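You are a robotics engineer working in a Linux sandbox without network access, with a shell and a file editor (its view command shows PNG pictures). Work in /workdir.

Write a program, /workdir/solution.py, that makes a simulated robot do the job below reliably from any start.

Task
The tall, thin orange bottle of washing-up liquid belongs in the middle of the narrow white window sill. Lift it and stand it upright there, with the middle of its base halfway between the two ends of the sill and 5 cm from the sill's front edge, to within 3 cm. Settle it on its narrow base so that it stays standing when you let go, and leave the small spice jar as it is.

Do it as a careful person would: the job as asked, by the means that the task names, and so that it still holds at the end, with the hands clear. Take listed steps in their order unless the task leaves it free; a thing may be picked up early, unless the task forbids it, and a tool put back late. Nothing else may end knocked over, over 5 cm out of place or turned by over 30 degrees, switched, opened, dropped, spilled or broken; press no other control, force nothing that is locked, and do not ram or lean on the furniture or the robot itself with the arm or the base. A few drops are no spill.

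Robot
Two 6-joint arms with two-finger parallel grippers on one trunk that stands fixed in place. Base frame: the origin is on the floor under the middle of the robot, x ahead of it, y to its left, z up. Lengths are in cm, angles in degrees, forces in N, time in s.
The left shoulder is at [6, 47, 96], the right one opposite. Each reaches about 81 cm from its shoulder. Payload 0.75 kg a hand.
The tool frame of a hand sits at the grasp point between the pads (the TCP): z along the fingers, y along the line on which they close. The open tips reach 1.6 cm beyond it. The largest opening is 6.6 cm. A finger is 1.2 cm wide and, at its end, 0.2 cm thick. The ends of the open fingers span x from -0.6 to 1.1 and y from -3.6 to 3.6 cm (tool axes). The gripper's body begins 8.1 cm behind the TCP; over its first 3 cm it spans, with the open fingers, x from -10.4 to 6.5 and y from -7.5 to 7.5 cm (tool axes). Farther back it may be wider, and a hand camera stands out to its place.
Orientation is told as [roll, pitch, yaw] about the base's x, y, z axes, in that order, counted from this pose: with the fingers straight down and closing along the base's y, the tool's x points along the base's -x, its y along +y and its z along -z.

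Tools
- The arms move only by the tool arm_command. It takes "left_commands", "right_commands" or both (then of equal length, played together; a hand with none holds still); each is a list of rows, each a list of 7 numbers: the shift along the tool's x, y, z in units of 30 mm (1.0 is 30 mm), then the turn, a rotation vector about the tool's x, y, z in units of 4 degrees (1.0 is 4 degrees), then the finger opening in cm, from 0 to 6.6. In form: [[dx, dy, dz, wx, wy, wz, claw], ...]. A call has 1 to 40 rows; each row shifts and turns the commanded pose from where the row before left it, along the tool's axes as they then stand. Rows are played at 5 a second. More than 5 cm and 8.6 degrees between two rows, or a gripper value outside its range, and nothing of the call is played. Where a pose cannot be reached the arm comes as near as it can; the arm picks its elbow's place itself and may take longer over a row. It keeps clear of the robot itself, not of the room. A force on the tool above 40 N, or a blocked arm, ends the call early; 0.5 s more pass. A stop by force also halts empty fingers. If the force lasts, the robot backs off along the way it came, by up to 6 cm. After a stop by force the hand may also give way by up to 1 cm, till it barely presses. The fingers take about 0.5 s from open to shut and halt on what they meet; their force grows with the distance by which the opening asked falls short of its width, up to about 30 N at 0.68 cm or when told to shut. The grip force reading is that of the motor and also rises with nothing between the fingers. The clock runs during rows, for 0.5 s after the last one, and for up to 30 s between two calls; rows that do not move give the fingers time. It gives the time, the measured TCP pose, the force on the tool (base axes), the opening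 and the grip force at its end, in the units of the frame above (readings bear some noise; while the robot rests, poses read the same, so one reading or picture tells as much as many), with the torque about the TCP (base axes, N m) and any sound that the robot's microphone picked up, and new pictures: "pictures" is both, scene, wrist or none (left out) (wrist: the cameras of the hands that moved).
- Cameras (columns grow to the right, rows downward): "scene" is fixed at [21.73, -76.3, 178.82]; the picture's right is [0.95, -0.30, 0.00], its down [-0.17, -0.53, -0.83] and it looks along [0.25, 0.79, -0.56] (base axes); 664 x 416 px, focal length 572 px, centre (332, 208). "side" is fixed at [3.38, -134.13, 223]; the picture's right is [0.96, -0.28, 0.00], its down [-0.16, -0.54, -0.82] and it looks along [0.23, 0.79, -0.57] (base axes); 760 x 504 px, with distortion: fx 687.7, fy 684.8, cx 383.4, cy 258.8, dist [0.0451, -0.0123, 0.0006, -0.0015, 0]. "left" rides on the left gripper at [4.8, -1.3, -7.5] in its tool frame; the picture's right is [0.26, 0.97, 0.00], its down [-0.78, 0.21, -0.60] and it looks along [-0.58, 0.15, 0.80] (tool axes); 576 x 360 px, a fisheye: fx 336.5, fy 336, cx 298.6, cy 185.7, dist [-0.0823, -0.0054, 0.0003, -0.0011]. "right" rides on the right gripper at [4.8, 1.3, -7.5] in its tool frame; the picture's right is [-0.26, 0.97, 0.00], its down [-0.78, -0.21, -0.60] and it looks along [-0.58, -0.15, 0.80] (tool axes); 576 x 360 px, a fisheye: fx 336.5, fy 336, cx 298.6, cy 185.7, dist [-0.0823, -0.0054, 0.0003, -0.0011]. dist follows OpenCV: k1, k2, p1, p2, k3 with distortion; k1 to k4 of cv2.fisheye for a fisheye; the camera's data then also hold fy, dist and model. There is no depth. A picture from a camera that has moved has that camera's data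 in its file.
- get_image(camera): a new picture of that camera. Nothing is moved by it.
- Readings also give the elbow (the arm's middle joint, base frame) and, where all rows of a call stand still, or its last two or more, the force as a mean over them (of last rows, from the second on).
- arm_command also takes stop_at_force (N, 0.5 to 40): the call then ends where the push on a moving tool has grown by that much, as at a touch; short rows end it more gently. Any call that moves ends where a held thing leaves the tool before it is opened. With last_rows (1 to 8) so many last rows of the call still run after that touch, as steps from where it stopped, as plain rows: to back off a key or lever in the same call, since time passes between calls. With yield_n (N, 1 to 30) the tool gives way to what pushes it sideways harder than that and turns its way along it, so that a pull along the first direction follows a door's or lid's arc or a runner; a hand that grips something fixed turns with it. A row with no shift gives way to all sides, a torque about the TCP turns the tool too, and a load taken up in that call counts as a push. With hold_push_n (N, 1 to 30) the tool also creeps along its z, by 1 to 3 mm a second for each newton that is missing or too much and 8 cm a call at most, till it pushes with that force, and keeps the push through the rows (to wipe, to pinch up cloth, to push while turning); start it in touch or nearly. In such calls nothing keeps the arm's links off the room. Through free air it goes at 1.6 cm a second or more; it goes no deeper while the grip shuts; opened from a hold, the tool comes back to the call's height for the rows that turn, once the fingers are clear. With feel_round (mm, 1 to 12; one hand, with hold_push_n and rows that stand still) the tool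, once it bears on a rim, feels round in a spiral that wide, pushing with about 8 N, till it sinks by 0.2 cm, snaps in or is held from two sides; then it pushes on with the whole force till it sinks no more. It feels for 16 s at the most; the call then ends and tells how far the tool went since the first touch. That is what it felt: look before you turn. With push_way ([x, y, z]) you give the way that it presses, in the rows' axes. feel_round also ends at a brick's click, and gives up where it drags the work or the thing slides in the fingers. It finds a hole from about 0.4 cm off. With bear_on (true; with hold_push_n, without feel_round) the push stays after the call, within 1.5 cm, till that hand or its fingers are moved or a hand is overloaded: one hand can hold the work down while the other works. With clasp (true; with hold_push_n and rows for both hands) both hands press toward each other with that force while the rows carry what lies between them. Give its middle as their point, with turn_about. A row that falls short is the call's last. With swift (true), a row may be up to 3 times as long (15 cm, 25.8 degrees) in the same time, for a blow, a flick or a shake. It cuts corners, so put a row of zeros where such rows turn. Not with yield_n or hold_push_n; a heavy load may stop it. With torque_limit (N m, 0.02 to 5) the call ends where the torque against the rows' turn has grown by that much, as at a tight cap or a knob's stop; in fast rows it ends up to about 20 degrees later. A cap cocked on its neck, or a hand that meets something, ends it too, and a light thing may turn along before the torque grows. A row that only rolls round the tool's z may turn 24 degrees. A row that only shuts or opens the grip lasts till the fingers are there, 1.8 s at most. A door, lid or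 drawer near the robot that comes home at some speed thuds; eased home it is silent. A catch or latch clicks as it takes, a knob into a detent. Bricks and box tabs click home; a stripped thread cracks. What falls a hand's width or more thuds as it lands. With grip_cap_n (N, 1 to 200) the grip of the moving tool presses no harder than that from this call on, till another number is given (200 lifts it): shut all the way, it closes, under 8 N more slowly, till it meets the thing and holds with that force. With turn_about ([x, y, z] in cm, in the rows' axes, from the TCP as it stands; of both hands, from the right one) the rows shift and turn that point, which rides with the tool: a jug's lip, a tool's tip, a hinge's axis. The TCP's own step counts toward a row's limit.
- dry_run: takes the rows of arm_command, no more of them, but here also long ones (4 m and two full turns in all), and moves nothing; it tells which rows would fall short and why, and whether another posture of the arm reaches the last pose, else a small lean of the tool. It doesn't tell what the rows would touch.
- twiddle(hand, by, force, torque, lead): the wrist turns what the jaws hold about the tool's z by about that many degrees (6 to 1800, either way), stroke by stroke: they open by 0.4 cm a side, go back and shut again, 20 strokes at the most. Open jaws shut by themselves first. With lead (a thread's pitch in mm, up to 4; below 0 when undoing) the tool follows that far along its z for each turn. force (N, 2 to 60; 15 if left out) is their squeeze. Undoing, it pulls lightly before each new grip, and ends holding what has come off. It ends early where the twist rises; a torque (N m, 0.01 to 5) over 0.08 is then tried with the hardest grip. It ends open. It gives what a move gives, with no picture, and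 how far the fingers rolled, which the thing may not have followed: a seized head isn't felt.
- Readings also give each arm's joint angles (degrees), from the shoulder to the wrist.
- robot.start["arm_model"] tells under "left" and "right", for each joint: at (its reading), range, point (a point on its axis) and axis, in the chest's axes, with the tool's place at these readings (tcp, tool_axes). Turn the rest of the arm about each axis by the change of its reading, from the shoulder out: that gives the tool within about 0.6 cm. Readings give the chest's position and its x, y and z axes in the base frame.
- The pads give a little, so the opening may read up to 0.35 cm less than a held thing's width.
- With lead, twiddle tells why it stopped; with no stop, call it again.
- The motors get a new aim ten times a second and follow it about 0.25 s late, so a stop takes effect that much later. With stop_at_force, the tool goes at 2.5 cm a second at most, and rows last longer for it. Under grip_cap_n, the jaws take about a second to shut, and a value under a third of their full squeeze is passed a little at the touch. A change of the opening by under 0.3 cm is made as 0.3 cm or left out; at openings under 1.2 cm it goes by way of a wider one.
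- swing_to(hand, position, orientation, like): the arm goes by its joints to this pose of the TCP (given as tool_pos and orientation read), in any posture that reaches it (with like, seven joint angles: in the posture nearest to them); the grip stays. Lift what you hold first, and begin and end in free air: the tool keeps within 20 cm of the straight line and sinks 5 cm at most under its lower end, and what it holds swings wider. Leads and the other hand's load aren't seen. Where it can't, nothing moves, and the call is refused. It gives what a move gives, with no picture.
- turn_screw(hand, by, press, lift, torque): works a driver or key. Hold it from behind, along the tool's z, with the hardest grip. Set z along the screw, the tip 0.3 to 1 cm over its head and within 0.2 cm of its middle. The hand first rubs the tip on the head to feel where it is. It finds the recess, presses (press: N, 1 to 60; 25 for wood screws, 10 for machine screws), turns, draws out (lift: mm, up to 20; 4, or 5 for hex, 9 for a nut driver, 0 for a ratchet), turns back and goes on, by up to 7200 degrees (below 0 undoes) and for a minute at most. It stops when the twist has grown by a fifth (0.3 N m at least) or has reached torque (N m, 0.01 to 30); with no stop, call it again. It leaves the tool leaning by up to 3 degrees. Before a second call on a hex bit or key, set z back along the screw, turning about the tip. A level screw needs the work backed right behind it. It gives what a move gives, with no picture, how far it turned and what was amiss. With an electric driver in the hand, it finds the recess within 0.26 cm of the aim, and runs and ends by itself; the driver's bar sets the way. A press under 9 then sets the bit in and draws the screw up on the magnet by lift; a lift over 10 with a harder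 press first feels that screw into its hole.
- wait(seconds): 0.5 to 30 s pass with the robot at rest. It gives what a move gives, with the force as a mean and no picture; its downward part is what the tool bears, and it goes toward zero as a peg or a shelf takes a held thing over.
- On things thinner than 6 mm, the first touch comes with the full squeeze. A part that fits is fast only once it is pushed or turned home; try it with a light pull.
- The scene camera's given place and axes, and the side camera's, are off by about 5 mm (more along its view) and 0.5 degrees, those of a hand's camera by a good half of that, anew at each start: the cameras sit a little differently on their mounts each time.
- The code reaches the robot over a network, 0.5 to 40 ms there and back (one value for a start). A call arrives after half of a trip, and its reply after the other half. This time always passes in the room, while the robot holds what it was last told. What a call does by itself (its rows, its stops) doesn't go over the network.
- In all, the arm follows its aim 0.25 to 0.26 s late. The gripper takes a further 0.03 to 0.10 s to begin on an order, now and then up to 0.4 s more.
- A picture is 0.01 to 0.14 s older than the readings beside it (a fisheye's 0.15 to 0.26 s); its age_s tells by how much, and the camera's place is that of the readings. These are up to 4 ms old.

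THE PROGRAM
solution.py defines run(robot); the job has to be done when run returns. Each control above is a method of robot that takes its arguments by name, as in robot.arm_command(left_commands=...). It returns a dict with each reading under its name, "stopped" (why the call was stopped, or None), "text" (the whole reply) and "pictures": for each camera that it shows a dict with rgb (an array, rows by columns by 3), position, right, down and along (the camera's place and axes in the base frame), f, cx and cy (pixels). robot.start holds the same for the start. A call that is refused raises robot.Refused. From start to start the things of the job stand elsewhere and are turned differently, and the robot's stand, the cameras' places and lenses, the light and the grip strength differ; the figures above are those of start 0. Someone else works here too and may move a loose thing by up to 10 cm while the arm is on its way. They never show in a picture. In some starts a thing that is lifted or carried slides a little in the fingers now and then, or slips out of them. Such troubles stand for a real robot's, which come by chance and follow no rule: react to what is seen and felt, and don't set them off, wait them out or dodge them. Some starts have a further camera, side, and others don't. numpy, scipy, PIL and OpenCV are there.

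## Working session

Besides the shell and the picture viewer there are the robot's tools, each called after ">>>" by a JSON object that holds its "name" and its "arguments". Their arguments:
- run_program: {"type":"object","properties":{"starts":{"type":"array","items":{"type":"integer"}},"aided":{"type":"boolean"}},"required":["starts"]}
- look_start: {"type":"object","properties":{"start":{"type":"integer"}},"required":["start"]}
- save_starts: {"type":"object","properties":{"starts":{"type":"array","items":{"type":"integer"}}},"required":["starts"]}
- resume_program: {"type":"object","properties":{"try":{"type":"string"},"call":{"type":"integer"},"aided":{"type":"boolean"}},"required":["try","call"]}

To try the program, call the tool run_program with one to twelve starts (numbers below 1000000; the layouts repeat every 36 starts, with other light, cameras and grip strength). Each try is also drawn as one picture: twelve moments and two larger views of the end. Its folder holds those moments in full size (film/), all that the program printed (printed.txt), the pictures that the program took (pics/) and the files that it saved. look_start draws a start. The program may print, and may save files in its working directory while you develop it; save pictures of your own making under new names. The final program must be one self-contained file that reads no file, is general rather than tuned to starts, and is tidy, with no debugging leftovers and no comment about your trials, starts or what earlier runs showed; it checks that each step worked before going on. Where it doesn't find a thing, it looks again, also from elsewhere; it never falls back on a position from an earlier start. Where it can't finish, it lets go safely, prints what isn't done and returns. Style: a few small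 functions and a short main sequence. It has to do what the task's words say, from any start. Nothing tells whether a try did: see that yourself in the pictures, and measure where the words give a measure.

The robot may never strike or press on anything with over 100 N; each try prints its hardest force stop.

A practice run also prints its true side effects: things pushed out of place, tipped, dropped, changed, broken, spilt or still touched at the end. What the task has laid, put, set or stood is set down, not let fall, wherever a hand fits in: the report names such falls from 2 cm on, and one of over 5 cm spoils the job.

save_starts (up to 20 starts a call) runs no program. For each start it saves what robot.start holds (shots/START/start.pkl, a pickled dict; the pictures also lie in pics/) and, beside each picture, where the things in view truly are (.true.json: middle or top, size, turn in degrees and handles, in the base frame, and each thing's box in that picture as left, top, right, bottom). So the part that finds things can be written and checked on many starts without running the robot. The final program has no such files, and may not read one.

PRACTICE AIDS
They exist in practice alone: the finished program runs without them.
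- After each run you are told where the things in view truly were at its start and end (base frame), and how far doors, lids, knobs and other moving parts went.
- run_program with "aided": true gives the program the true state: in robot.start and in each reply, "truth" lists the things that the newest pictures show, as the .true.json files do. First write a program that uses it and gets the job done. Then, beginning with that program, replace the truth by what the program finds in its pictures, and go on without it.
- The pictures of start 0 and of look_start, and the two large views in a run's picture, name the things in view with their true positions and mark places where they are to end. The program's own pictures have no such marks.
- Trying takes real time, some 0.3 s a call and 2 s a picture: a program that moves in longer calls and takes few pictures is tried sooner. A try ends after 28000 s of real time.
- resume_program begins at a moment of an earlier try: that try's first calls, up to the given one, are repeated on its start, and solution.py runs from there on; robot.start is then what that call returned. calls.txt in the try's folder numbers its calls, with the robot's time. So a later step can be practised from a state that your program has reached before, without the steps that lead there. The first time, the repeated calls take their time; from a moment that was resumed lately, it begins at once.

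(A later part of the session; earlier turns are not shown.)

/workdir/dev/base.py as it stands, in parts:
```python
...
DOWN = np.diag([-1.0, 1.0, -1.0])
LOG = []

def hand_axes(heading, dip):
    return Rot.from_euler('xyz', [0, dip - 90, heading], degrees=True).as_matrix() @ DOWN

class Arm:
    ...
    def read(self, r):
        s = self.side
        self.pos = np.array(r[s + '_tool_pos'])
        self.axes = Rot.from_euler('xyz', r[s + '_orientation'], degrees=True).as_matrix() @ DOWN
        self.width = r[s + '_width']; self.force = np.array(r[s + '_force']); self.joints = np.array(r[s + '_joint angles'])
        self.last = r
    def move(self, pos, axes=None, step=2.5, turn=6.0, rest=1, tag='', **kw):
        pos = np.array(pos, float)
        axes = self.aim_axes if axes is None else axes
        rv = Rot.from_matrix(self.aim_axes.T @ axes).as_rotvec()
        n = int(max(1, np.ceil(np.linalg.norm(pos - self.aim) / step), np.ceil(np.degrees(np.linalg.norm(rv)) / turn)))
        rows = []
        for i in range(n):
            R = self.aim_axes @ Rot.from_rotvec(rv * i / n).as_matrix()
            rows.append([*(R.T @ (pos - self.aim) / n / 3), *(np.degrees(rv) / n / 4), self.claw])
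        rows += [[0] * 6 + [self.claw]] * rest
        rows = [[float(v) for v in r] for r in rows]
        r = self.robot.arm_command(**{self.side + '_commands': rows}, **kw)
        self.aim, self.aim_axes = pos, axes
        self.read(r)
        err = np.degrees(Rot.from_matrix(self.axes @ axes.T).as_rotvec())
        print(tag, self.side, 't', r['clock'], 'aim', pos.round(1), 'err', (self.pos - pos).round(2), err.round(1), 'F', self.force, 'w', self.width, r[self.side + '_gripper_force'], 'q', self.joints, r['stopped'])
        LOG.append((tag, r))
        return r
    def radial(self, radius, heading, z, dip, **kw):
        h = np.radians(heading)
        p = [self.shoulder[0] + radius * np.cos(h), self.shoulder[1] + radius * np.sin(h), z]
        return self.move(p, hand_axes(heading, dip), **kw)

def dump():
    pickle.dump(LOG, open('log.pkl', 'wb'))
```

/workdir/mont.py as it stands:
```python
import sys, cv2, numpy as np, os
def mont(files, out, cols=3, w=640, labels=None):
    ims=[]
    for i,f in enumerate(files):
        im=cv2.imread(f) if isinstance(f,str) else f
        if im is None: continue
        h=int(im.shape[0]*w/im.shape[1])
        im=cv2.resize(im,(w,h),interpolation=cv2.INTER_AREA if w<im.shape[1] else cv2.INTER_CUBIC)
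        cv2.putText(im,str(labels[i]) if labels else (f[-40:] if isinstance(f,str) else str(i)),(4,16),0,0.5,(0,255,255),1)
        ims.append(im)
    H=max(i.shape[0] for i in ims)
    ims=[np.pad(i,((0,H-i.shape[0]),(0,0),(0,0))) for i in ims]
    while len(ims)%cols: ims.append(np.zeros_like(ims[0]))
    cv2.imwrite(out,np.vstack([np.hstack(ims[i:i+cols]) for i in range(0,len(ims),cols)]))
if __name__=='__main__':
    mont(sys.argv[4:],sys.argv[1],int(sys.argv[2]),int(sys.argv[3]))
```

>>> {"name": "run_program", "arguments": {"starts": [0,4,12], "aided": true}}

```text
start 0: the program ran to its end; ended at 25 s after 17 calls; force stops 0; side effects: none; picture: runs/004_start0/film.png
truly, at the start (base frame, cm): washing-up liquid middle [58.4, 21.5, 114.1], turned -11.0 degrees; fourth window sill top [55.0, -25.0, 103.0], turned -90.0 degrees; lid middle [53.0, 32.9, 112.4], turned 90.0 degrees; spice jar middle [53.0, 32.9, 108.0], turned 90.0 degrees; lid middle [58.4, 21.5, 124.4], turned -11.0 degrees; second window handle middle [57.9, -29.4, 142.7], turned to 0.0 degrees (shut 0.0, open 90.0)
truly, at the end (base frame, cm): washing-up liquid middle [58.4, 21.5, 114.1], turned -11.0 degrees; fourth window sill top [55.0, -25.0, 103.0], turned -90.0 degrees; lid middle [53.0, 32.9, 112.4], turned 90.0 degrees; spice jar middle [53.0, 32.9, 108.0], turned 90.0 degrees; lid middle [58.4, 21.5, 124.4], turned -11.0 degrees
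truly, parts that move: second window handle turns from 0 (shut) to 90 (open) degrees: 0 at the start, 0 to 0 on the way, 0 at the end
.7  -1.8  94.6   2.1] None
park right t 22.1 aim [ 22. -47. 120.] err [-0.53  0.15  0.1 ] [-0.2 -0.8  0.2] F [-5.5  1.3 -5.6] w 6.6 0.0 q [  1.7 -50.    0.  104.5  -0.9  94.8   1. ] None
clock: 22.1
left_tool_pos: [21.66, 46.99, 120.0]
left_orientation: [0.1, -30.6, -0.1]
left_force: [-2.5, -2.2, -2.3]
left_moment: [0.08, 0.19, 0.06]
left_width: 6.6
left_gripper_force: 0.0
left_joint angles: [0.3, -49.7, 0.0, 104.7, -0.2, 94.6, 0.2]
left_elbow: [-12.99, 47.12, 119.92]
right_tool_pos: [21.48, -46.86, 120.1]
right_orientation: [-0.2, -30.8, 0.3]
right_force: [-5.5, 1.3, -5.6]
right_moment: [-0.03, 0.37, -0.07]
right_width: 6.6
right_gripper_force: 0.0
right_joint angles: [1.7, -50.0, 0.0, 104.5, -0.9, 94.8, 1.0]
right_elbow: [-13.08, -47.61, 119.81]
right joints allow a turn about the tool's z of: [170.0, -170.0]
chest position: [0.01, -0.01, 96.02]
chest axes: [[1.0, 0.0, 0.0], [0.0, 1.0, 0.0], [0.0, 0.0, 1.0]]
still right t 23.0 aim [ 22. -47. 120.] err [-0.5  0.1  0.1] [-0.2 -0.8  0.1] F [-5.7  0.8 -4. ] w 6.6 0.1 q [  1.4 -49.9   0.  104.5  -0.8  94.8   0.9] None
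still right t 23.9 aim [ 22. -47. 120.] err [-0.49  0.1   0.11] [-0.2 -0.8  0.1] F [-6.1  1.5 -3.6] w 6.6 0.1 q [  1.4 -49.9   0.  104.5  -0.8  94.7   0.9] None
still right t 24.9 aim [ 22. -47. 120.] err [-0.48  0.1   0.11] [-0.2 -0.8  0.1] F [-4.1  0.7 -3.1] w 6.6 0.1 q [  1.4 -49.9   0.  104.4  -0.8  94.7   0.9] None
dict_keys(['stopped', 'text', 'taken', 'truth', 'pictures']) taken
{'stopped': None, 'text': 'left hand would fall short: row 2 (row 2: joint 2 at its end (1 is at the shoulder); short by 15.9 cm and 0.0 degrees; no clear posture reaches the last pose from here)', 'left hand would fall short': 'row 2 (row 2: joint 2 at its end (1 is at the shoulder); short by 15.9 cm and 0.0 degrees; no clear posture reaches the last pose from here)', 'truth': [{'name': 'washing-up liquid', 'centre': [58.4, 21.5, 114.1], 'size': [7.8, 5.0, 22.3], 'yaw': -11.0, 'tilt': 0, 'foot_top_z': [103.0, 125.3]}, {'name': 'fourth window sill', 'top': [55.0, -25.0, 103.0], 'size': [128.8, 11.5], 'yaw': -90.0}, {'name': 'lid', 'centre': [53.0, 32.9, 112.4], 'size': [3.9, 3.9, 1.8], 'yaw': 90.0, 'tilt': 0, 'foot_top_z': [111.5, 113.3]}, {'name': 'spice jar', 'centre': [53.0, 32.9, 108.0], 'size': [4.3, 4.3, 10.0], 'yaw': 90.0, 'tilt': 0, 'foot_top_z': [103.0, 113.0]}, {'name': 'lid', 'centre': [58.4, 21.5, 124.4], 'size': [4.0, 4.0, 2.4], 'yaw': -11.0, 'tilt': 0, 'foot_top_z': [123.2, 125.6]}], 'pictures': {}}

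start 4: the program ran to its end; ended at 25 s after 17 calls; force stops 0; side effects: none; picture: runs/004_start4/film.png
truly, at the start (base frame, cm): washing-up liquid middle [41.7, 32.7, 114.1], turned -149.0 degrees; fourth window sill top [40.0, -10.0, 103.0], turned -90.0 degrees; lid middle [38.0, 42.5, 112.4], turned 90.0 degrees; spice jar middle [38.0, 42.5, 108.0], turned 90.0 degrees; lid middle [41.7, 32.7, 124.4], turned -148.0 degrees; second window handle middle [42.9, -14.4, 142.7], turned to 0.0 degrees (shut 0.0, open 90.0)
truly, at the end (base frame, cm): washing-up liquid middle [41.7, 32.7, 114.1], turned -149.0 degrees; fourth window sill top [40.0, -10.0, 103.0], turned -90.0 degrees; lid middle [38.0, 42.5, 112.4], turned 90.0 degrees; spice jar middle [38.0, 42.5, 108.0], turned 90.0 degrees; lid middle [41.7, 32.7, 124.4], turned -148.0 degrees
truly, parts that move: second window handle turns from 0 (shut) to 90 (open) degrees: 0 at the start, 0 to 0 on the way, 0 at the end
.970e+01  0.000e+00  1.044e+02  1.000e-01  9.490e+01
 -4.000e-01] None
clock: 22.4
left_tool_pos: [21.61, 47.0, 120.14]
left_orientation: [0.2, -30.7, -0.2]
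left_force: [-3.8, -0.4, -3.7]
left_moment: [-0.05, 0.17, -0.04]
left_width: 6.61
left_gripper_force: 0.1
left_joint angles: [0.2, -49.7, 0.0, 104.3, -0.2, 94.8, -0.1]
left_elbow: [-13.02, 47.09, 119.89]
right_tool_pos: [21.54, -46.94, 120.07]
right_orientation: [-0.1, -30.5, 0.5]
right_force: [-5.4, 3.5, -6.3]
right_moment: [0.03, 0.44, 0.09]
right_width: 6.61
right_gripper_force: 0.0
right_joint angles: [0.0, -49.7, 0.0, 104.4, 0.1, 94.9, -0.4]
right_elbow: [-13.0, -46.99, 119.9]
right joints allow a turn about the tool's z of: [170.0, -170.0]
chest position: [0.01, 0.01, 96.0]
chest axes: [[1.0, 0.0, 0.0], [0.0, 1.0, 0.0], [0.0, 0.0, 1.0]]
still right t 23.4 aim [ 22. -47. 120.] err [-0.46  0.04  0.09] [-0.1 -0.5  0.3] F [-4.4  1.8 -5.3] w 6.61 0.1 q [ 0.000e+00 -4.970e+01  0.000e+00  1.043e+02  1.000e-01  9.490e+01
 -4.000e-01] None
still right t 24.3 aim [ 22. -47. 120.] err [-0.45  0.04  0.1 ] [-0.1 -0.5  0.3] F [-4.2  0.9 -5. ] w 6.61 0.1 q [ 0.000e+00 -4.970e+01  0.000e+00  1.043e+02  1.000e-01  9.490e+01
 -4.000e-01] None
still right t 25.3 aim [ 22. -47. 120.] err [-0.44  0.03  0.11] [-0.1 -0.5  0.3] F [-5.1  1.6 -5.2] w 6.61 0.2 q [ 0.000e+00 -4.970e+01  0.000e+00  1.043e+02  1.000e-01  9.490e+01
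 -4.000e-01] None
dict_keys(['stopped', 'text', 'taken', 'truth', 'pictures']) taken
{'stopped': None, 'text': 'left hand would fall short: row 2 (row 2: joint 2 at its end (1 is at the shoulder); short by 16.0 cm and 0.0 degrees; no clear posture reaches the last pose from here)', 'left hand would fall short': 'row 2 (row 2: joint 2 at its end (1 is at the shoulder); short by 16.0 cm and 0.0 degrees; no clear posture reaches the last pose from here)', 'truth': [{'name': 'washing-up liquid', 'centre': [41.7, 32.7, 114.1], 'size': [7.8, 5.0, 22.3], 'yaw': -149.0, 'tilt': 0, 'foot_top_z': [103.0, 125.3]}, {'name': 'fourth window sill', 'top': [40.0, -10.0, 103.0], 'size': [128.8, 11.5], 'yaw': -90.0}, {'name': 'lid', 'centre': [38.0, 42.5, 112.4], 'size': [3.9, 3.9, 1.8], 'yaw': 90.0, 'tilt': 0, 'foot_top_z': [111.5, 113.3]}, {'name': 'spice jar', 'centre': [38.0, 42.5, 108.0], 'size': [4.3, 4.3, 10.0], 'yaw': 90.0, 'tilt': 0, 'foot_top_z': [103.0, 113.0]}, {'name': 'lid', 'centre': [41.7, 32.7, 124.4], 'size': [4.0, 4.0, 2.4], 'yaw': -148.0, 'tilt': 0, 'foot_top_z': [123.2, 125.6]}], 'pictures': {}}

start 12: the program ran to its end; ended at 26 s after 17 calls; force stops 0; side effects: none; picture: runs/004_start12/film.png
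truly, at the start (base frame, cm): washing-up liquid middle [39.2, 11.7, 114.1], turned -8.0 degrees; fourth window sill top [40.0, -20.0, 103.0], turned -90.0 degrees; second window handle middle [42.9, -24.4, 142.7], turned to 0.0 degrees (shut 0.0, open 90.0)
truly, at the end (base frame, cm): washing-up liquid middle [39.2, 11.7, 114.1], turned -8.0 degrees; fourth window sill top [40.0, -20.0, 103.0], turned -90.0 degrees; lid middle [38.0, 20.3, 112.4], turned 90.0 degrees; spice jar middle [38.0, 20.3, 108.0], turned 90.0 degrees; second window handle middle [42.9, -24.4, 142.7], turned to 0.0 degrees (shut 0.0, open 90.0); lid middle [39.2, 11.7, 124.4], turned -8.0 degrees
truly, parts that move: second window handle turns from 0 (shut) to 90 (open) degrees: 0 at the start, 0 to 0 on the way, 0 at the end
[21.64, 46.94, 119.87]
left_orientation: [0.6, -30.3, -0.3]
left_force: [-2.8, 1.3, -2.0]
left_moment: [0.04, 0.24, 0.0]
left_width: 6.61
left_gripper_force: 0.0
left_joint angles: [2.1, -49.7, 0.0, 104.8, -1.5, 94.6, 1.4]
left_elbow: [-12.99, 47.7, 119.92]
right_tool_pos: [21.45, -46.83, 119.95]
right_orientation: [0.2, -30.4, 0.5]
right_force: [-7.0, 2.3, -10.5]
right_moment: [0.07, 0.42, 0.07]
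right_width: 6.61
right_gripper_force: 0.0
right_joint angles: [0.3, -50.0, 0.0, 104.7, 0.3, 94.9, -0.2]
right_elbow: [-13.1, -47.12, 119.89]
right joints allow a turn about the tool's z of: [170.0, -170.0]
chest position: [0.0, -0.0, 95.98]
chest axes: [[1.0, 0.0, 0.0], [0.0, 1.0, 0.0], [0.0, 0.0, 1.0]]
still right t 23.6 aim [ 22. -47. 120.] err [-0.54  0.17 -0.02] [ 0.2 -0.4  0.6] F [-6.   1.9 -9.7] w 6.61 0.1 q [  0.2 -49.9   0.  104.7   0.3  94.9  -0.2] None
still right t 24.6 aim [ 22. -47. 120.] err [-0.53  0.16  0.  ] [ 0.2 -0.5  0.5] F [-5.6  2.4 -9.4] w 6.61 0.1 q [  0.2 -49.9   0.  104.6   0.3  94.9  -0.2] None
still right t 25.5 aim [ 22. -47. 120.] err [-0.53  0.17 -0.01] [ 0.2 -0.5  0.5] F [-6.3  1.  -7.9] w 6.61 0.0 q [  0.2 -49.9   0.  104.6   0.3  94.9  -0.2] None
dict_keys(['stopped', 'text', 'taken', 'truth', 'pictures']) taken
{'stopped': None, 'text': 'left hand would fall short: row 2 (row 2: joint 2 at its end (1 is at the shoulder); short by 16.1 cm and 0.0 degrees; no clear posture reaches the last pose from here)', 'left hand would fall short': 'row 2 (row 2: joint 2 at its end (1 is at the shoulder); short by 16.1 cm and 0.0 degrees; no clear posture reaches the last pose from here)', 'truth': [{'name': 'washing-up liquid', 'centre': [39.2, 11.7, 114.1], 'size': [7.8, 5.0, 22.3], 'yaw': -8.0, 'tilt': 0, 'foot_top_z': [103.0, 125.3]}, {'name': 'fourth window sill', 'top': [40.0, -20.0, 103.0], 'size': [128.8, 11.5], 'yaw': -90.0}, {'name': 'lid', 'centre': [38.0, 20.3, 112.4], 'size': [3.9, 3.9, 1.8], 'yaw': 90.0, 'tilt': 0, 'foot_top_z': [111.5, 113.3]}, {'name': 'spice jar', 'centre': [38.0, 20.3, 108.0], 'size': [4.3, 4.3, 10.0], 'yaw': 90.0, 'tilt': 0, 'foot_top_z': [103.0, 113.0]}, {'name': 'second window handle', 'centre': [42.9, -24.4, 142.7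], 'handles': [[42.1, -24.4, 138.8]], 'moves': 'turns', 'axis': [-1.0, 0.0, 0.0], 'pivot': [46.3, -24.4, 146.8], 'now': 0.0, 'shut_open': [0.0, 90.0]}, {'name': 'lid', 'centre': [39.2, 11.7, 124.4], 'size': [4.0, 4.0, 2.4], 'yaw': -8.0, 'tilt': 0, 'foot_top_z': [123.2, 125.6]}], 'pictures': {}}
```

```bash
cd /workdir; ls runs/004_start0 runs/004_start0/pics; head -12 runs/004_start0/printed.txt | cut -c1-200; cat > wv.py <<'E'
import sys, pickle, cv2, numpy as np
from mont import mont
def pics(run, cams=('left','right'), tags=None):
    out=[]
    for tag,r in pickle.load(open(f'runs/{run}/log.pkl','rb')):
        for c,p in r.get('pictures',{}).items():
            if c in cams and (tags is None or any(tag.startswith(t) for t in tags)): out.append((tag,c,p,r))
    return out
def show(p,c):
    im=np.ascontiguousarray(p['rgb'][:,:,::-1])
    return cv2.rotate(im,cv2.ROTATE_180) if c in('left','right') else im
if __name__=='__main__':
    ims=[];lab=[]
    for run in sys.argv[3:]:
        for tag,c,p,r in pics(run,sys.argv[1].split(','),sys.argv[2].split(',') if sys.argv[2]!='-' else None):
            ims.append(show(p,c)); lab.append(f'{run} {tag} {c}')
    mont(ims,'view/wv.png',3,576,lab)
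E
python3 wv.py left,right survey 004_start0 004_start4
```

```text
runs/004_start0:
calls.txt
film
film.png
log.pkl
pics
printed.txt
solution.py

runs/004_start0/pics:
000_left.json
000_left.png
000_right.json
000_right.png
000_scene.json
000_scene.png
000_side.json
000_side.png
003_left.json
003_left.png
005_left.json
005_left.png
006_left.json
006_left.png
009_right.json
009_right.png
010_right.json
010_right.png
011_right.json
011_right.png
013_right.json
013_right.png
019_scene.json
019_scene.png
020_side.json
020_side.png
back left t 1.6 aim [ 22.1  47.  115.8] err [0.42 0.15 0.07] [-0.   0.1  0.1] F [ 8.  -0.7  6.5] w 6.6 0.0 q [-5.000e-01 -3.260e+01  0.000e+00  1.003e+02 -1.000e-01  1.127e+02
 -3.000e-01] None
back right t 3.1 aim [ 22.  -47.  115.8] err [ 0.25 -0.04  0.03] [ 0.  -0.  -0.1] F [ 8.7 -0.8  8.4] w 6.6 0.0 q [-2.000e-01 -3.300e+01  0.000e+00  1.006e+02  1.000e-01  1.128e+02
  1.000e-01] None
survey left t 5.0 aim [ 21.9  48.4 120. ] err [-0.16  0.08 -0.01] [-0.   0.2 -0.2] F [ 4.  -2.6 10.5] w 6.6 0.1 q [ -5.8 -48.9   0.  104.1   0.5  95.1  -0.9] None
survey left t 6.8 aim [ 20.5  40.2 120. ] err [-0.33  0.06  0.14] [ 0.  -0.6  0.2] F [0.9 3.3 5.1] w 6.6 0.1 q [ 27.4 -49.5   0.  104.2  -1.6  94.8   1.9] None
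survey left t 8.5 aim [ 15.2  33.9 120. ] err [-0.26  0.25  0.01] [ 0.1 -0.7  0.1] F [-4.2  1.1 -3.1] w 6.6 0.1 q [ 57.4 -49.5   0.  104.4  -1.7  94.9   1.6] None
park left t 11.2 aim [ 22.  47. 120.] err [-0.42 -0.05 -0.15] [ 0.1 -0.3 -0.2] F [-3.9 -2.6 -5.4] w 6.6 0.1 q [  0.6 -49.8   0.  104.9  -0.3  94.7   0.2] None
survey right t 13.8 aim [ 17.3 -58.3 120. ] err [-0.07  0.04  0.11] [ 0.7  0.1 -0.1] F [ 5.3 -2.  10.5] w 6.6 0.0 q [-46.6 -48.4   0.  103.5   1.2  95.5  -1.1] None
survey right t 15.7 aim [ 21.8 -49.8 120. ] err [-0.41  0.13  0.18] [-0.  -1.1 -0.2] F [-4.1 -1.6  1.2] w 6.6 0.0 q [ -9.9 -49.9   0.  104.4   0.   94.5   0.4] None
survey right t 17.6 aim [ 20.5 -40.2 120. ] err [-0.27 -0.08  0.14] [ 0.1 -1.2 -0.2] F [-2.4 -4.3  3.8] w 6.6 0.1 q [ 26.9 -49.9   0.  104.5  -1.5  94.3   1.4] None
survey right t 19.4 aim [ 15.2 -33.9 120. ] err [-0.27 -0.23 -0.05] [ 0.2 -0.6 -0.3] F [-0.5 -5.8 -8. ] w 6.6 0.0 q [ 57.7 -49.7   0.  104.7  -1.8  94.6   2.1] None
```

View /workdir/view/wv.png

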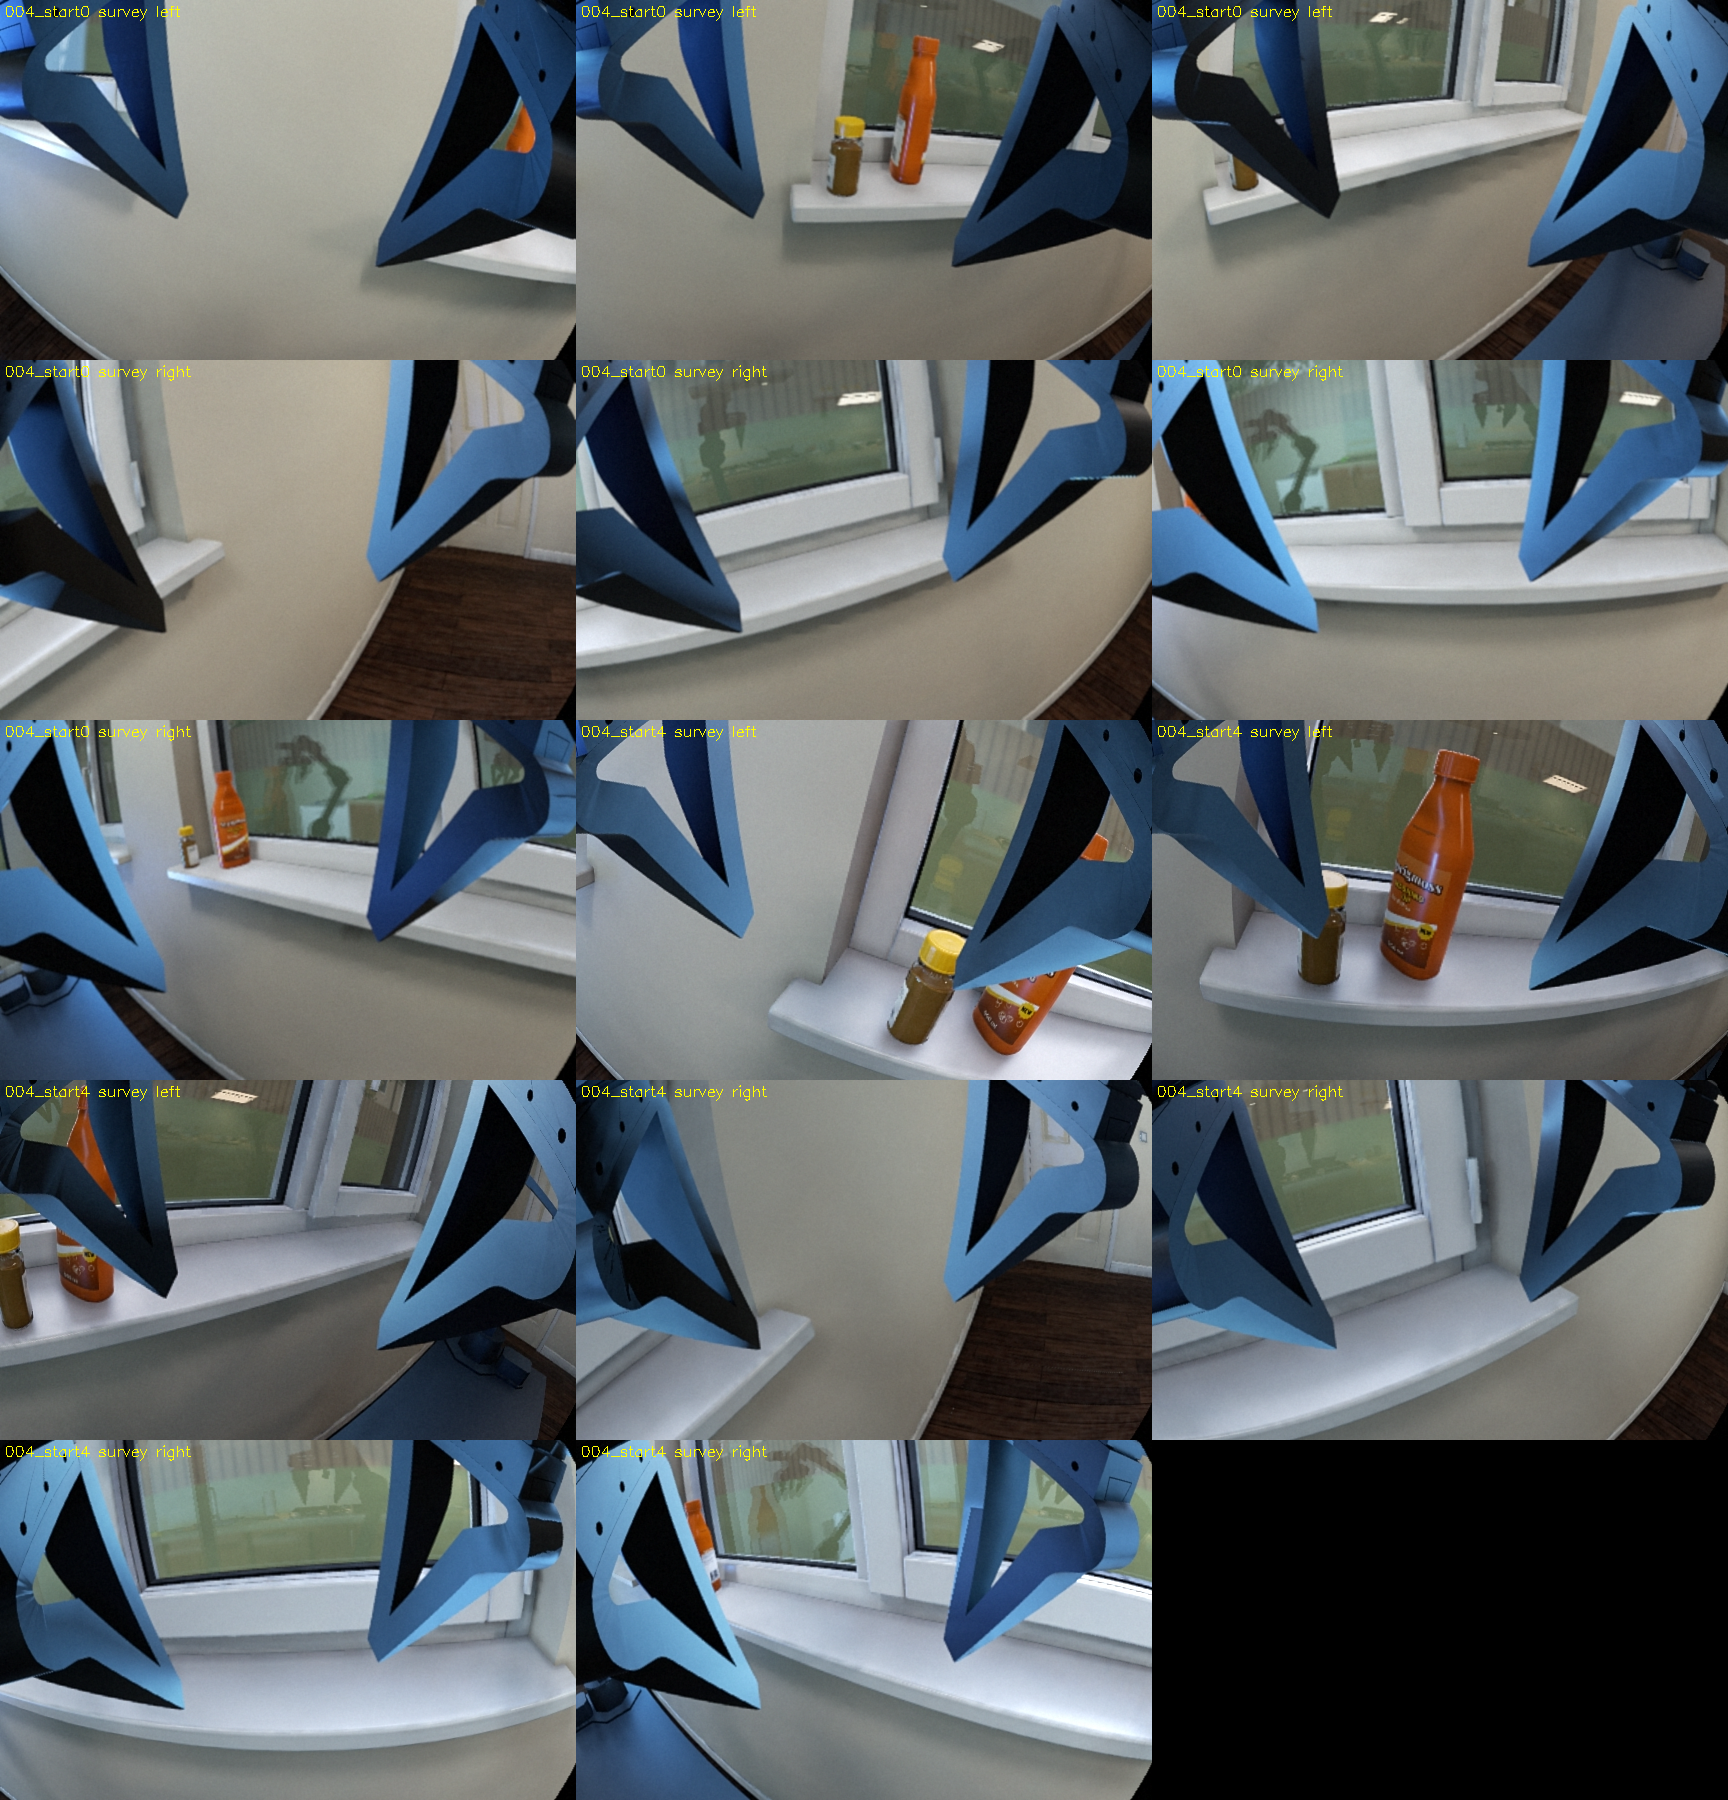

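```bash
cd /workdir; cat > dev/cam.py <<'E'
import cv2
import numpy as np
from scipy.spatial.transform import Rotation as Rot

class View:
    def __init__(self, pic, name=''):
        self.name = name
        self.rgb = np.ascontiguousarray(pic['rgb'])
        self.pos = np.array(pic['position'], float)
        self.axes = Rot.from_matrix(np.column_stack([pic['right'], pic['down'], pic['along']])).as_matrix()
        self.f = np.array([pic['f'], pic.get('fy', pic['f'])])
        self.c = np.array([pic['cx'], pic['cy']])
        self.fisheye = pic.get('model') == 'fisheye'
        self.dist = np.array(pic.get('dist', np.zeros(5)), float)
    def project(self, pts):
        q = (np.asarray(pts, float) - self.pos) @ self.axes
        x, y, z = q[..., 0], q[..., 1], q[..., 2]
        k = self.dist
        if self.fisheye:
            r = np.hypot(x, y) + 1e-9
            t = np.minimum(np.arctan2(r, z), 1.6)
            s = t * (1 + k[0]*t**2 + k[1]*t**4 + k[2]*t**6 + k[3]*t**8) / r
            u, v = x * s, y * s
        else:
            z = np.maximum(z, np.hypot(x, y) / 1.3 + 1e-9)
            x, y = x / z, y / z
            r2 = x*x + y*y
            s = 1 + k[0]*r2 + k[1]*r2**2 + k[4]*r2**3
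            u = x*s + 2*k[2]*x*y + k[3]*(r2 + 2*x*x)
            v = y*s + k[2]*(r2 + 2*y*y) + 2*k[3]*x*y
        return np.stack([u, v], -1) * self.f + self.c
    def rays(self, px):
        px = np.asarray(px, float)
        n = ((px - self.c) / self.f).reshape(-1, 1, 2)
        if self.fisheye:
            u = cv2.fisheye.undistortPoints(n, np.eye(3), self.dist)
        else:
            u = cv2.undistortPoints(n, np.eye(3), self.dist)
        d = np.column_stack([u.reshape(-1, 2), np.ones(len(u))])
        d /= np.linalg.norm(d, axis=1, keepdims=True)
        return (d @ self.axes.T).reshape(px.shape[:-1] + (3,))
E
cat > ov.py <<'E'
import sys; sys.path.insert(0,'dev')
import json, pickle, numpy as np, cv2
from cam import View
from wv import pics
from mont import mont
SILL={}
def truth(start):
    s=start%36
    import glob
    th={}
    for f in glob.glob(f'shots/{s}/pics/*.true.json'):
        for t in json.load(open(f))['things']:
            if t['name']!='lid': th[t['name']]=t
    sill=th.get('fourth window sill',{}).get('top')
    if sill is None: sill={1:[40,-15,103],15:[45,-5,103],16:[45,-5,103],18:[45,-5,103]}[s]
    return np.array(sill,float), np.array(th['washing-up liquid']['centre']), th['washing-up liquid']['yaw'], np.array(th.get('spice jar',{'centre':[38,20.3,108]})['centre'])
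def draw(v,segs,col,im,k=1):
    for a,b in segs:
        p=v.project(np.linspace(a,b,40))
        cv2.polylines(im,[np.round(((p+0.5)*k-0.5)*16).astype(np.int32)],False,col,1,cv2.LINE_AA,4)
if __name__=='__main__':
    ims=[]
    for run in sys.argv[1:]:
        S,B,yaw,J=truth(int(run.split('start')[1]))
        for tag,c,p,r in pics(run,('left','right','scene'),['survey','scene']):
            v=View(p); im=np.ascontiguousarray(v.rgb[:,:,::-1])
            a=S+[-6,-64.4,0]; b=S+[-6,64.4,0]
            draw(v,[(a,b),(a,a+[4,0,0]),(b,b+[4,0,0]),(B-[0,0,11.1],B+[0,0,11.5])],(0,255,0),im)
            ims.append(cv2.rotate(im,cv2.ROTATE_180) if c!='scene' else im)
    mont(ims,'view/ov.png',4,450)
E
python3 ov.py 004_start0 004_start12
```

```text
(no output)
```

View /workdir/view/ov.png

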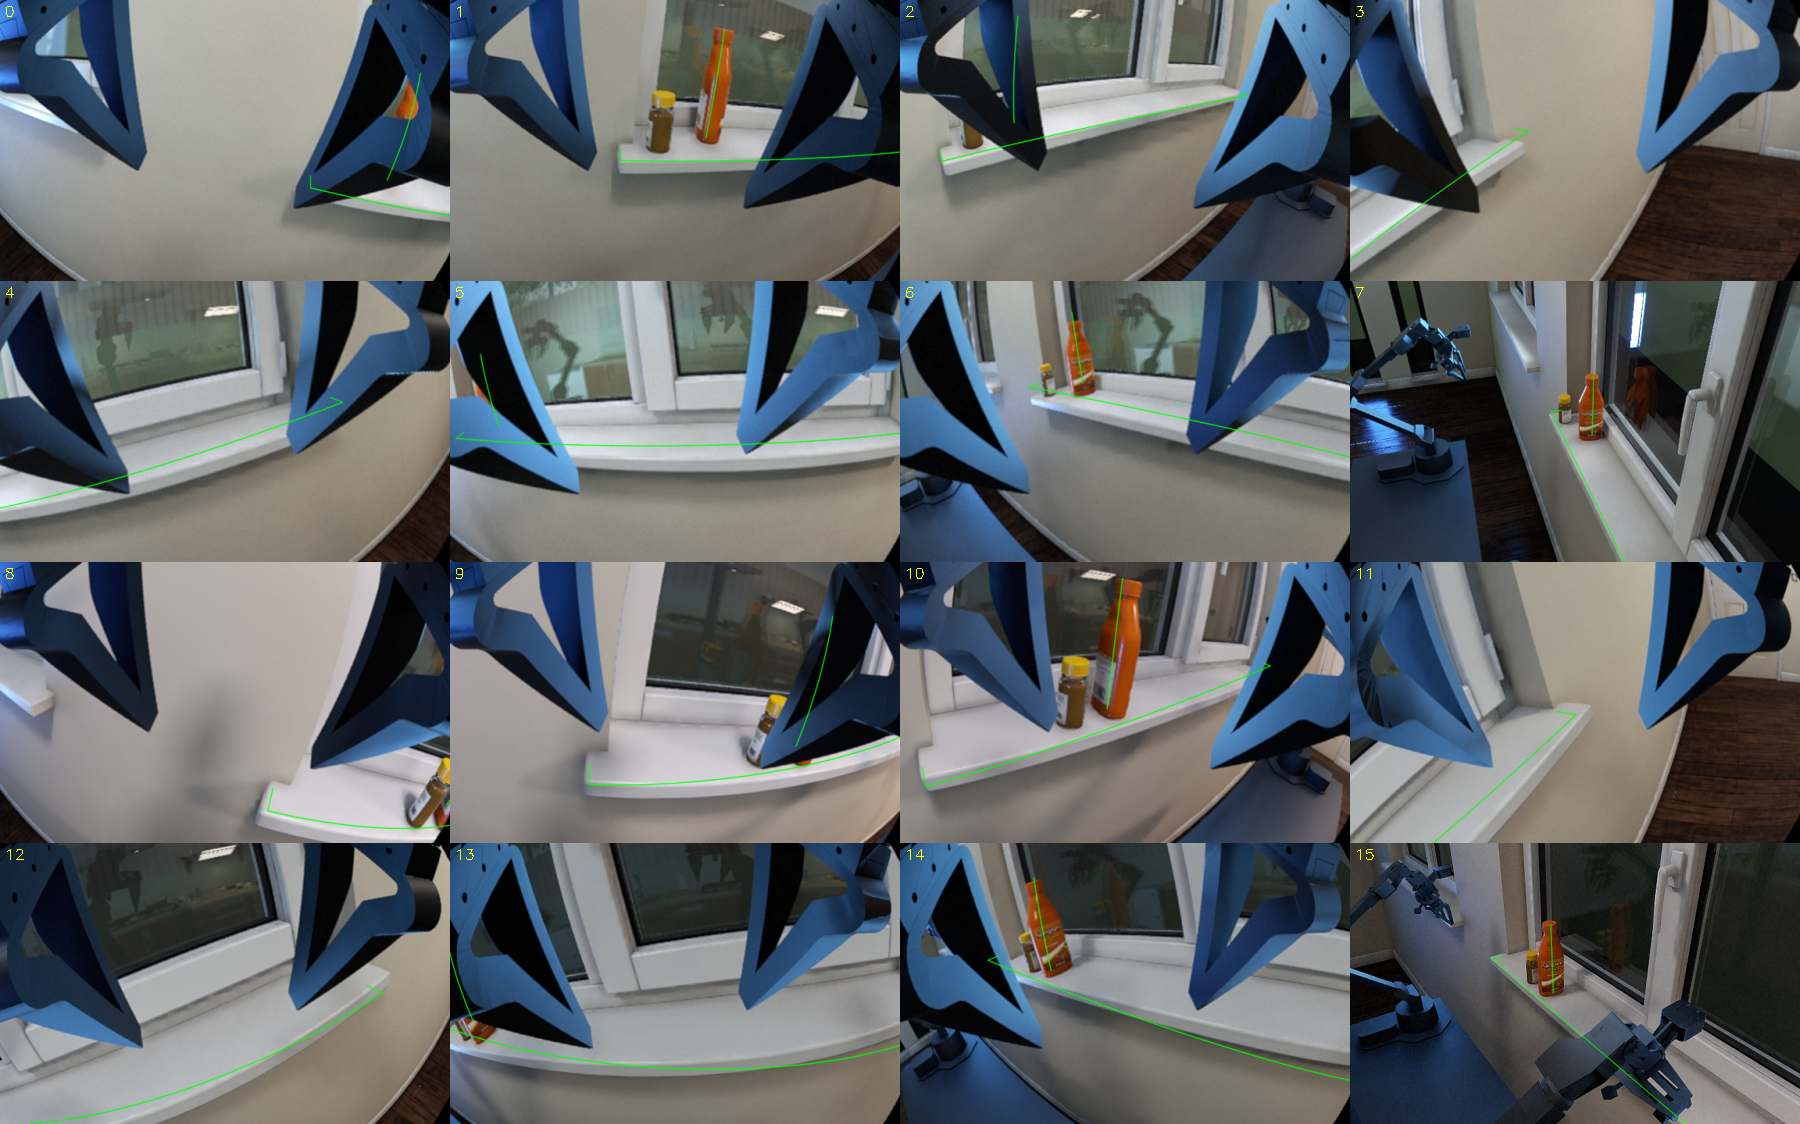

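```bash
cd /workdir; python3 - <<'E'
s=open('dev/base.py').read()
s=s.replace("LOG = []","LOG = []\nnp.set_printoptions(suppress=True, linewidth=200)\nOUT = open('out.txt', 'w')\ndef say(*a):\n    print(*a, file=OUT, flush=True)")
s=s.replace("        print(tag, self.side,","        say(tag, self.side,")
s=s.replace("r['stopped'])\n","r['stopped'], [(t['centre'], t['yaw'], t['tilt']) for t in r.get('truth', []) if t['name'].startswith('wash') or t.get('size', [0])[0] == 4.0])\n")
open('dev/base.py','w').write(s)
E
cat > dev/e2.py <<'E'
def tr(r):
    t = {x['name']: x for x in r['truth'] if x['name'] != 'lid'}
    return t
def run(robot):
    try: main(robot)
    finally: dump()
def main(robot):
    LOG.append(('start', robot.start))
    L, R = Arm(robot, 'left'), Arm(robot, 'right')
    t = tr(robot.start)
    for a in (L, R):
        a.move(a.aim + [-8, 0, 0], tag='back')
        r = a.radial(16, 0, 120, 60, tag='park')
    r = robot.get_image(camera='scene'); t.update(tr(r))
    B = np.array(t['washing-up liquid']['centre']); G = np.array(t['fourth window sill']['top']) - [1, 0, 0]
    a = min((L, R), key=lambda a: max(np.linalg.norm((p - a.shoulder)[:2]) for p in (B, G)))
    def head(p):
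        d = p - a.shoulder
        return float(np.clip(np.degrees(np.arctan2(d[1], d[0])), -58, 58))
    dip = 15
    cap = np.array([B[0], B[1], 124.2])
    A = hand_axes(head(B), dip)
    flat = hand_axes(head(B), 0)[:, 2]
    a.radial(16, head(B), 124, 50, tag='turn')
    r = a.move(cap - 10 * flat, A, tag='pre10', pictures='both')
    B = np.array(tr(r)['washing-up liquid']['centre']); cap = np.array([B[0], B[1], 124.2])
    a.move(cap - 10 * flat, A, tag='pre10')
    a.move(cap - 5 * flat, A, tag='pre5', pictures='wrist', step=1)
    a.move(cap + (a.aim - a.pos), A, tag='at', pictures='both', step=1)
    a.claw = 0
    a.move(a.aim, tag='shut', rest=4, pictures='both')
    for i in range(3):
        a.move(a.aim + [0, 0, 1.2], tag='lift', step=0.5, pictures='both' if i == 2 else 'none')
    p0 = a.aim.copy(); h0 = head(B)
    p1 = np.array([G[0], G[1], a.aim[2]])
    for u in (0.33, 0.66, 1):
        a.move(p0 + (p1 - p0) * u, hand_axes(h0 + (head(G) - h0) * u, dip), tag='carry', step=1, turn=2, pictures='both' if u == 1 else 'none')
    for i in range(10):
        a.move(a.aim - [0, 0, 0.5], tag='lower', step=0.25, rest=2)
    a.move(a.aim, tag='down', pictures='both')
    a.claw = 6.6
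    a.move(a.aim, tag='open', rest=4, pictures='both')
    a.move(a.aim - 10 * hand_axes(head(G), 0)[:, 2], tag='away', step=1, pictures='both')
E
cat dev/base.py dev/e2.py > solution.py
```

```text
(no output)
```

>>> {"name": "run_program", "arguments": {"starts": [2,10,25], "aided": true}}

```text
start 2: the program ran to its end; ended at 47 s after 30 calls; force stops 0; side effects: none; picture: runs/005_start2/film.png
truly, at the start (base frame, cm): washing-up liquid middle [37.5, -3.4, 114.1], turned 164.0 degrees; fourth window sill top [40.0, -15.0, 103.0], turned -90.0 degrees; lid middle [38.0, 22.4, 112.4], turned 90.0 degrees; spice jar middle [38.0, 22.4, 108.0], turned 90.0 degrees; second window handle middle [42.9, -19.4, 142.7], turned to 0.0 degrees (shut 0.0, open 90.0)
truly, at the end (base frame, cm): washing-up liquid middle [39.3, -15.2, 114.2], turned 154.0 degrees; fourth window sill top [40.0, -15.0, 103.0], turned -90.0 degrees; lid middle [39.4, -15.0, 124.5], turned 154.0 degrees; second window handle middle [42.9, -19.4, 142.7], turned to 0.0 degrees (shut 0.0, open 90.0); lid middle [38.0, 22.4, 112.4], turned 90.0 degrees; spice jar middle [38.0, 22.4, 108.0], turned 90.0 degrees
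truly, parts that move: second window handle turns from 0 (shut) to 90 (open) degrees: 0 at the start, 0 to 0 on the way, 0 at the end

start 10: the program ran to its end; ended at 47 s after 30 calls; force stops 0; side effects: none; picture: runs/005_start10/film.png
truly, at the start (base frame, cm): washing-up liquid middle [44.2, 11.2, 114.1], turned -93.0 degrees; fourth window sill top [45.0, -5.0, 103.0], turned -90.0 degrees; lid middle [43.0, 33.7, 112.4], turned 90.0 degrees; spice jar middle [43.0, 33.7, 108.0], turned 90.0 degrees; lid middle [44.2, 11.2, 124.4], turned -93.0 degrees
truly, at the end (base frame, cm): washing-up liquid middle [44.6, -5.0, 114.1], turned -103.0 degrees; fourth window sill top [45.0, -5.0, 103.0], turned -90.0 degrees; lid middle [44.6, -5.0, 124.4], turned -103.0 degrees; second window handle middle [47.9, -9.4, 142.7], turned to 0.0 degrees (shut 0.0, open 90.0); spice jar middle [43.0, 33.7, 108.0], turned 90.0 degrees
truly, parts that move: second window handle turns from 0 (shut) to 90 (open) degrees: 0 at the start, 0 to 0 on the way, 0 at the end

start 25: the program ran to its end; ended at 47 s after 30 calls; force stops 1, the hardest at 40 N; side effects: none; picture: runs/005_start25/film.png
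truly, at the start (base frame, cm): washing-up liquid middle [43.9, 7.3, 114.1], turned 127.0 degrees; fourth window sill top [45.0, -5.0, 103.0], turned -90.0 degrees; lid middle [43.0, 22.0, 112.4], turned 90.0 degrees; spice jar middle [43.0, 22.0, 108.0], turned 90.0 degrees; lid middle [43.9, 7.3, 124.4], turned 127.0 degrees
truly, at the end (base frame, cm): washing-up liquid middle [43.9, -5.0, 114.1], turned 121.0 degrees; fourth window sill top [45.0, -5.0, 103.0], turned -90.0 degrees; lid middle [43.9, -5.0, 124.4], turned 121.0 degrees; lid middle [43.0, 22.0, 112.4], turned 90.0 degrees; spice jar middle [43.0, 22.0, 108.0], turned 90.0 degrees; second window handle middle [47.9, -9.4, 142.7], turned to 0.0 degrees (shut 0.0, open 90.0)
truly, parts that move: second window handle turns from 0 (shut) to 90 (open) degrees: 0 at the start, 0 to 0 on the way, 0 at the end
```

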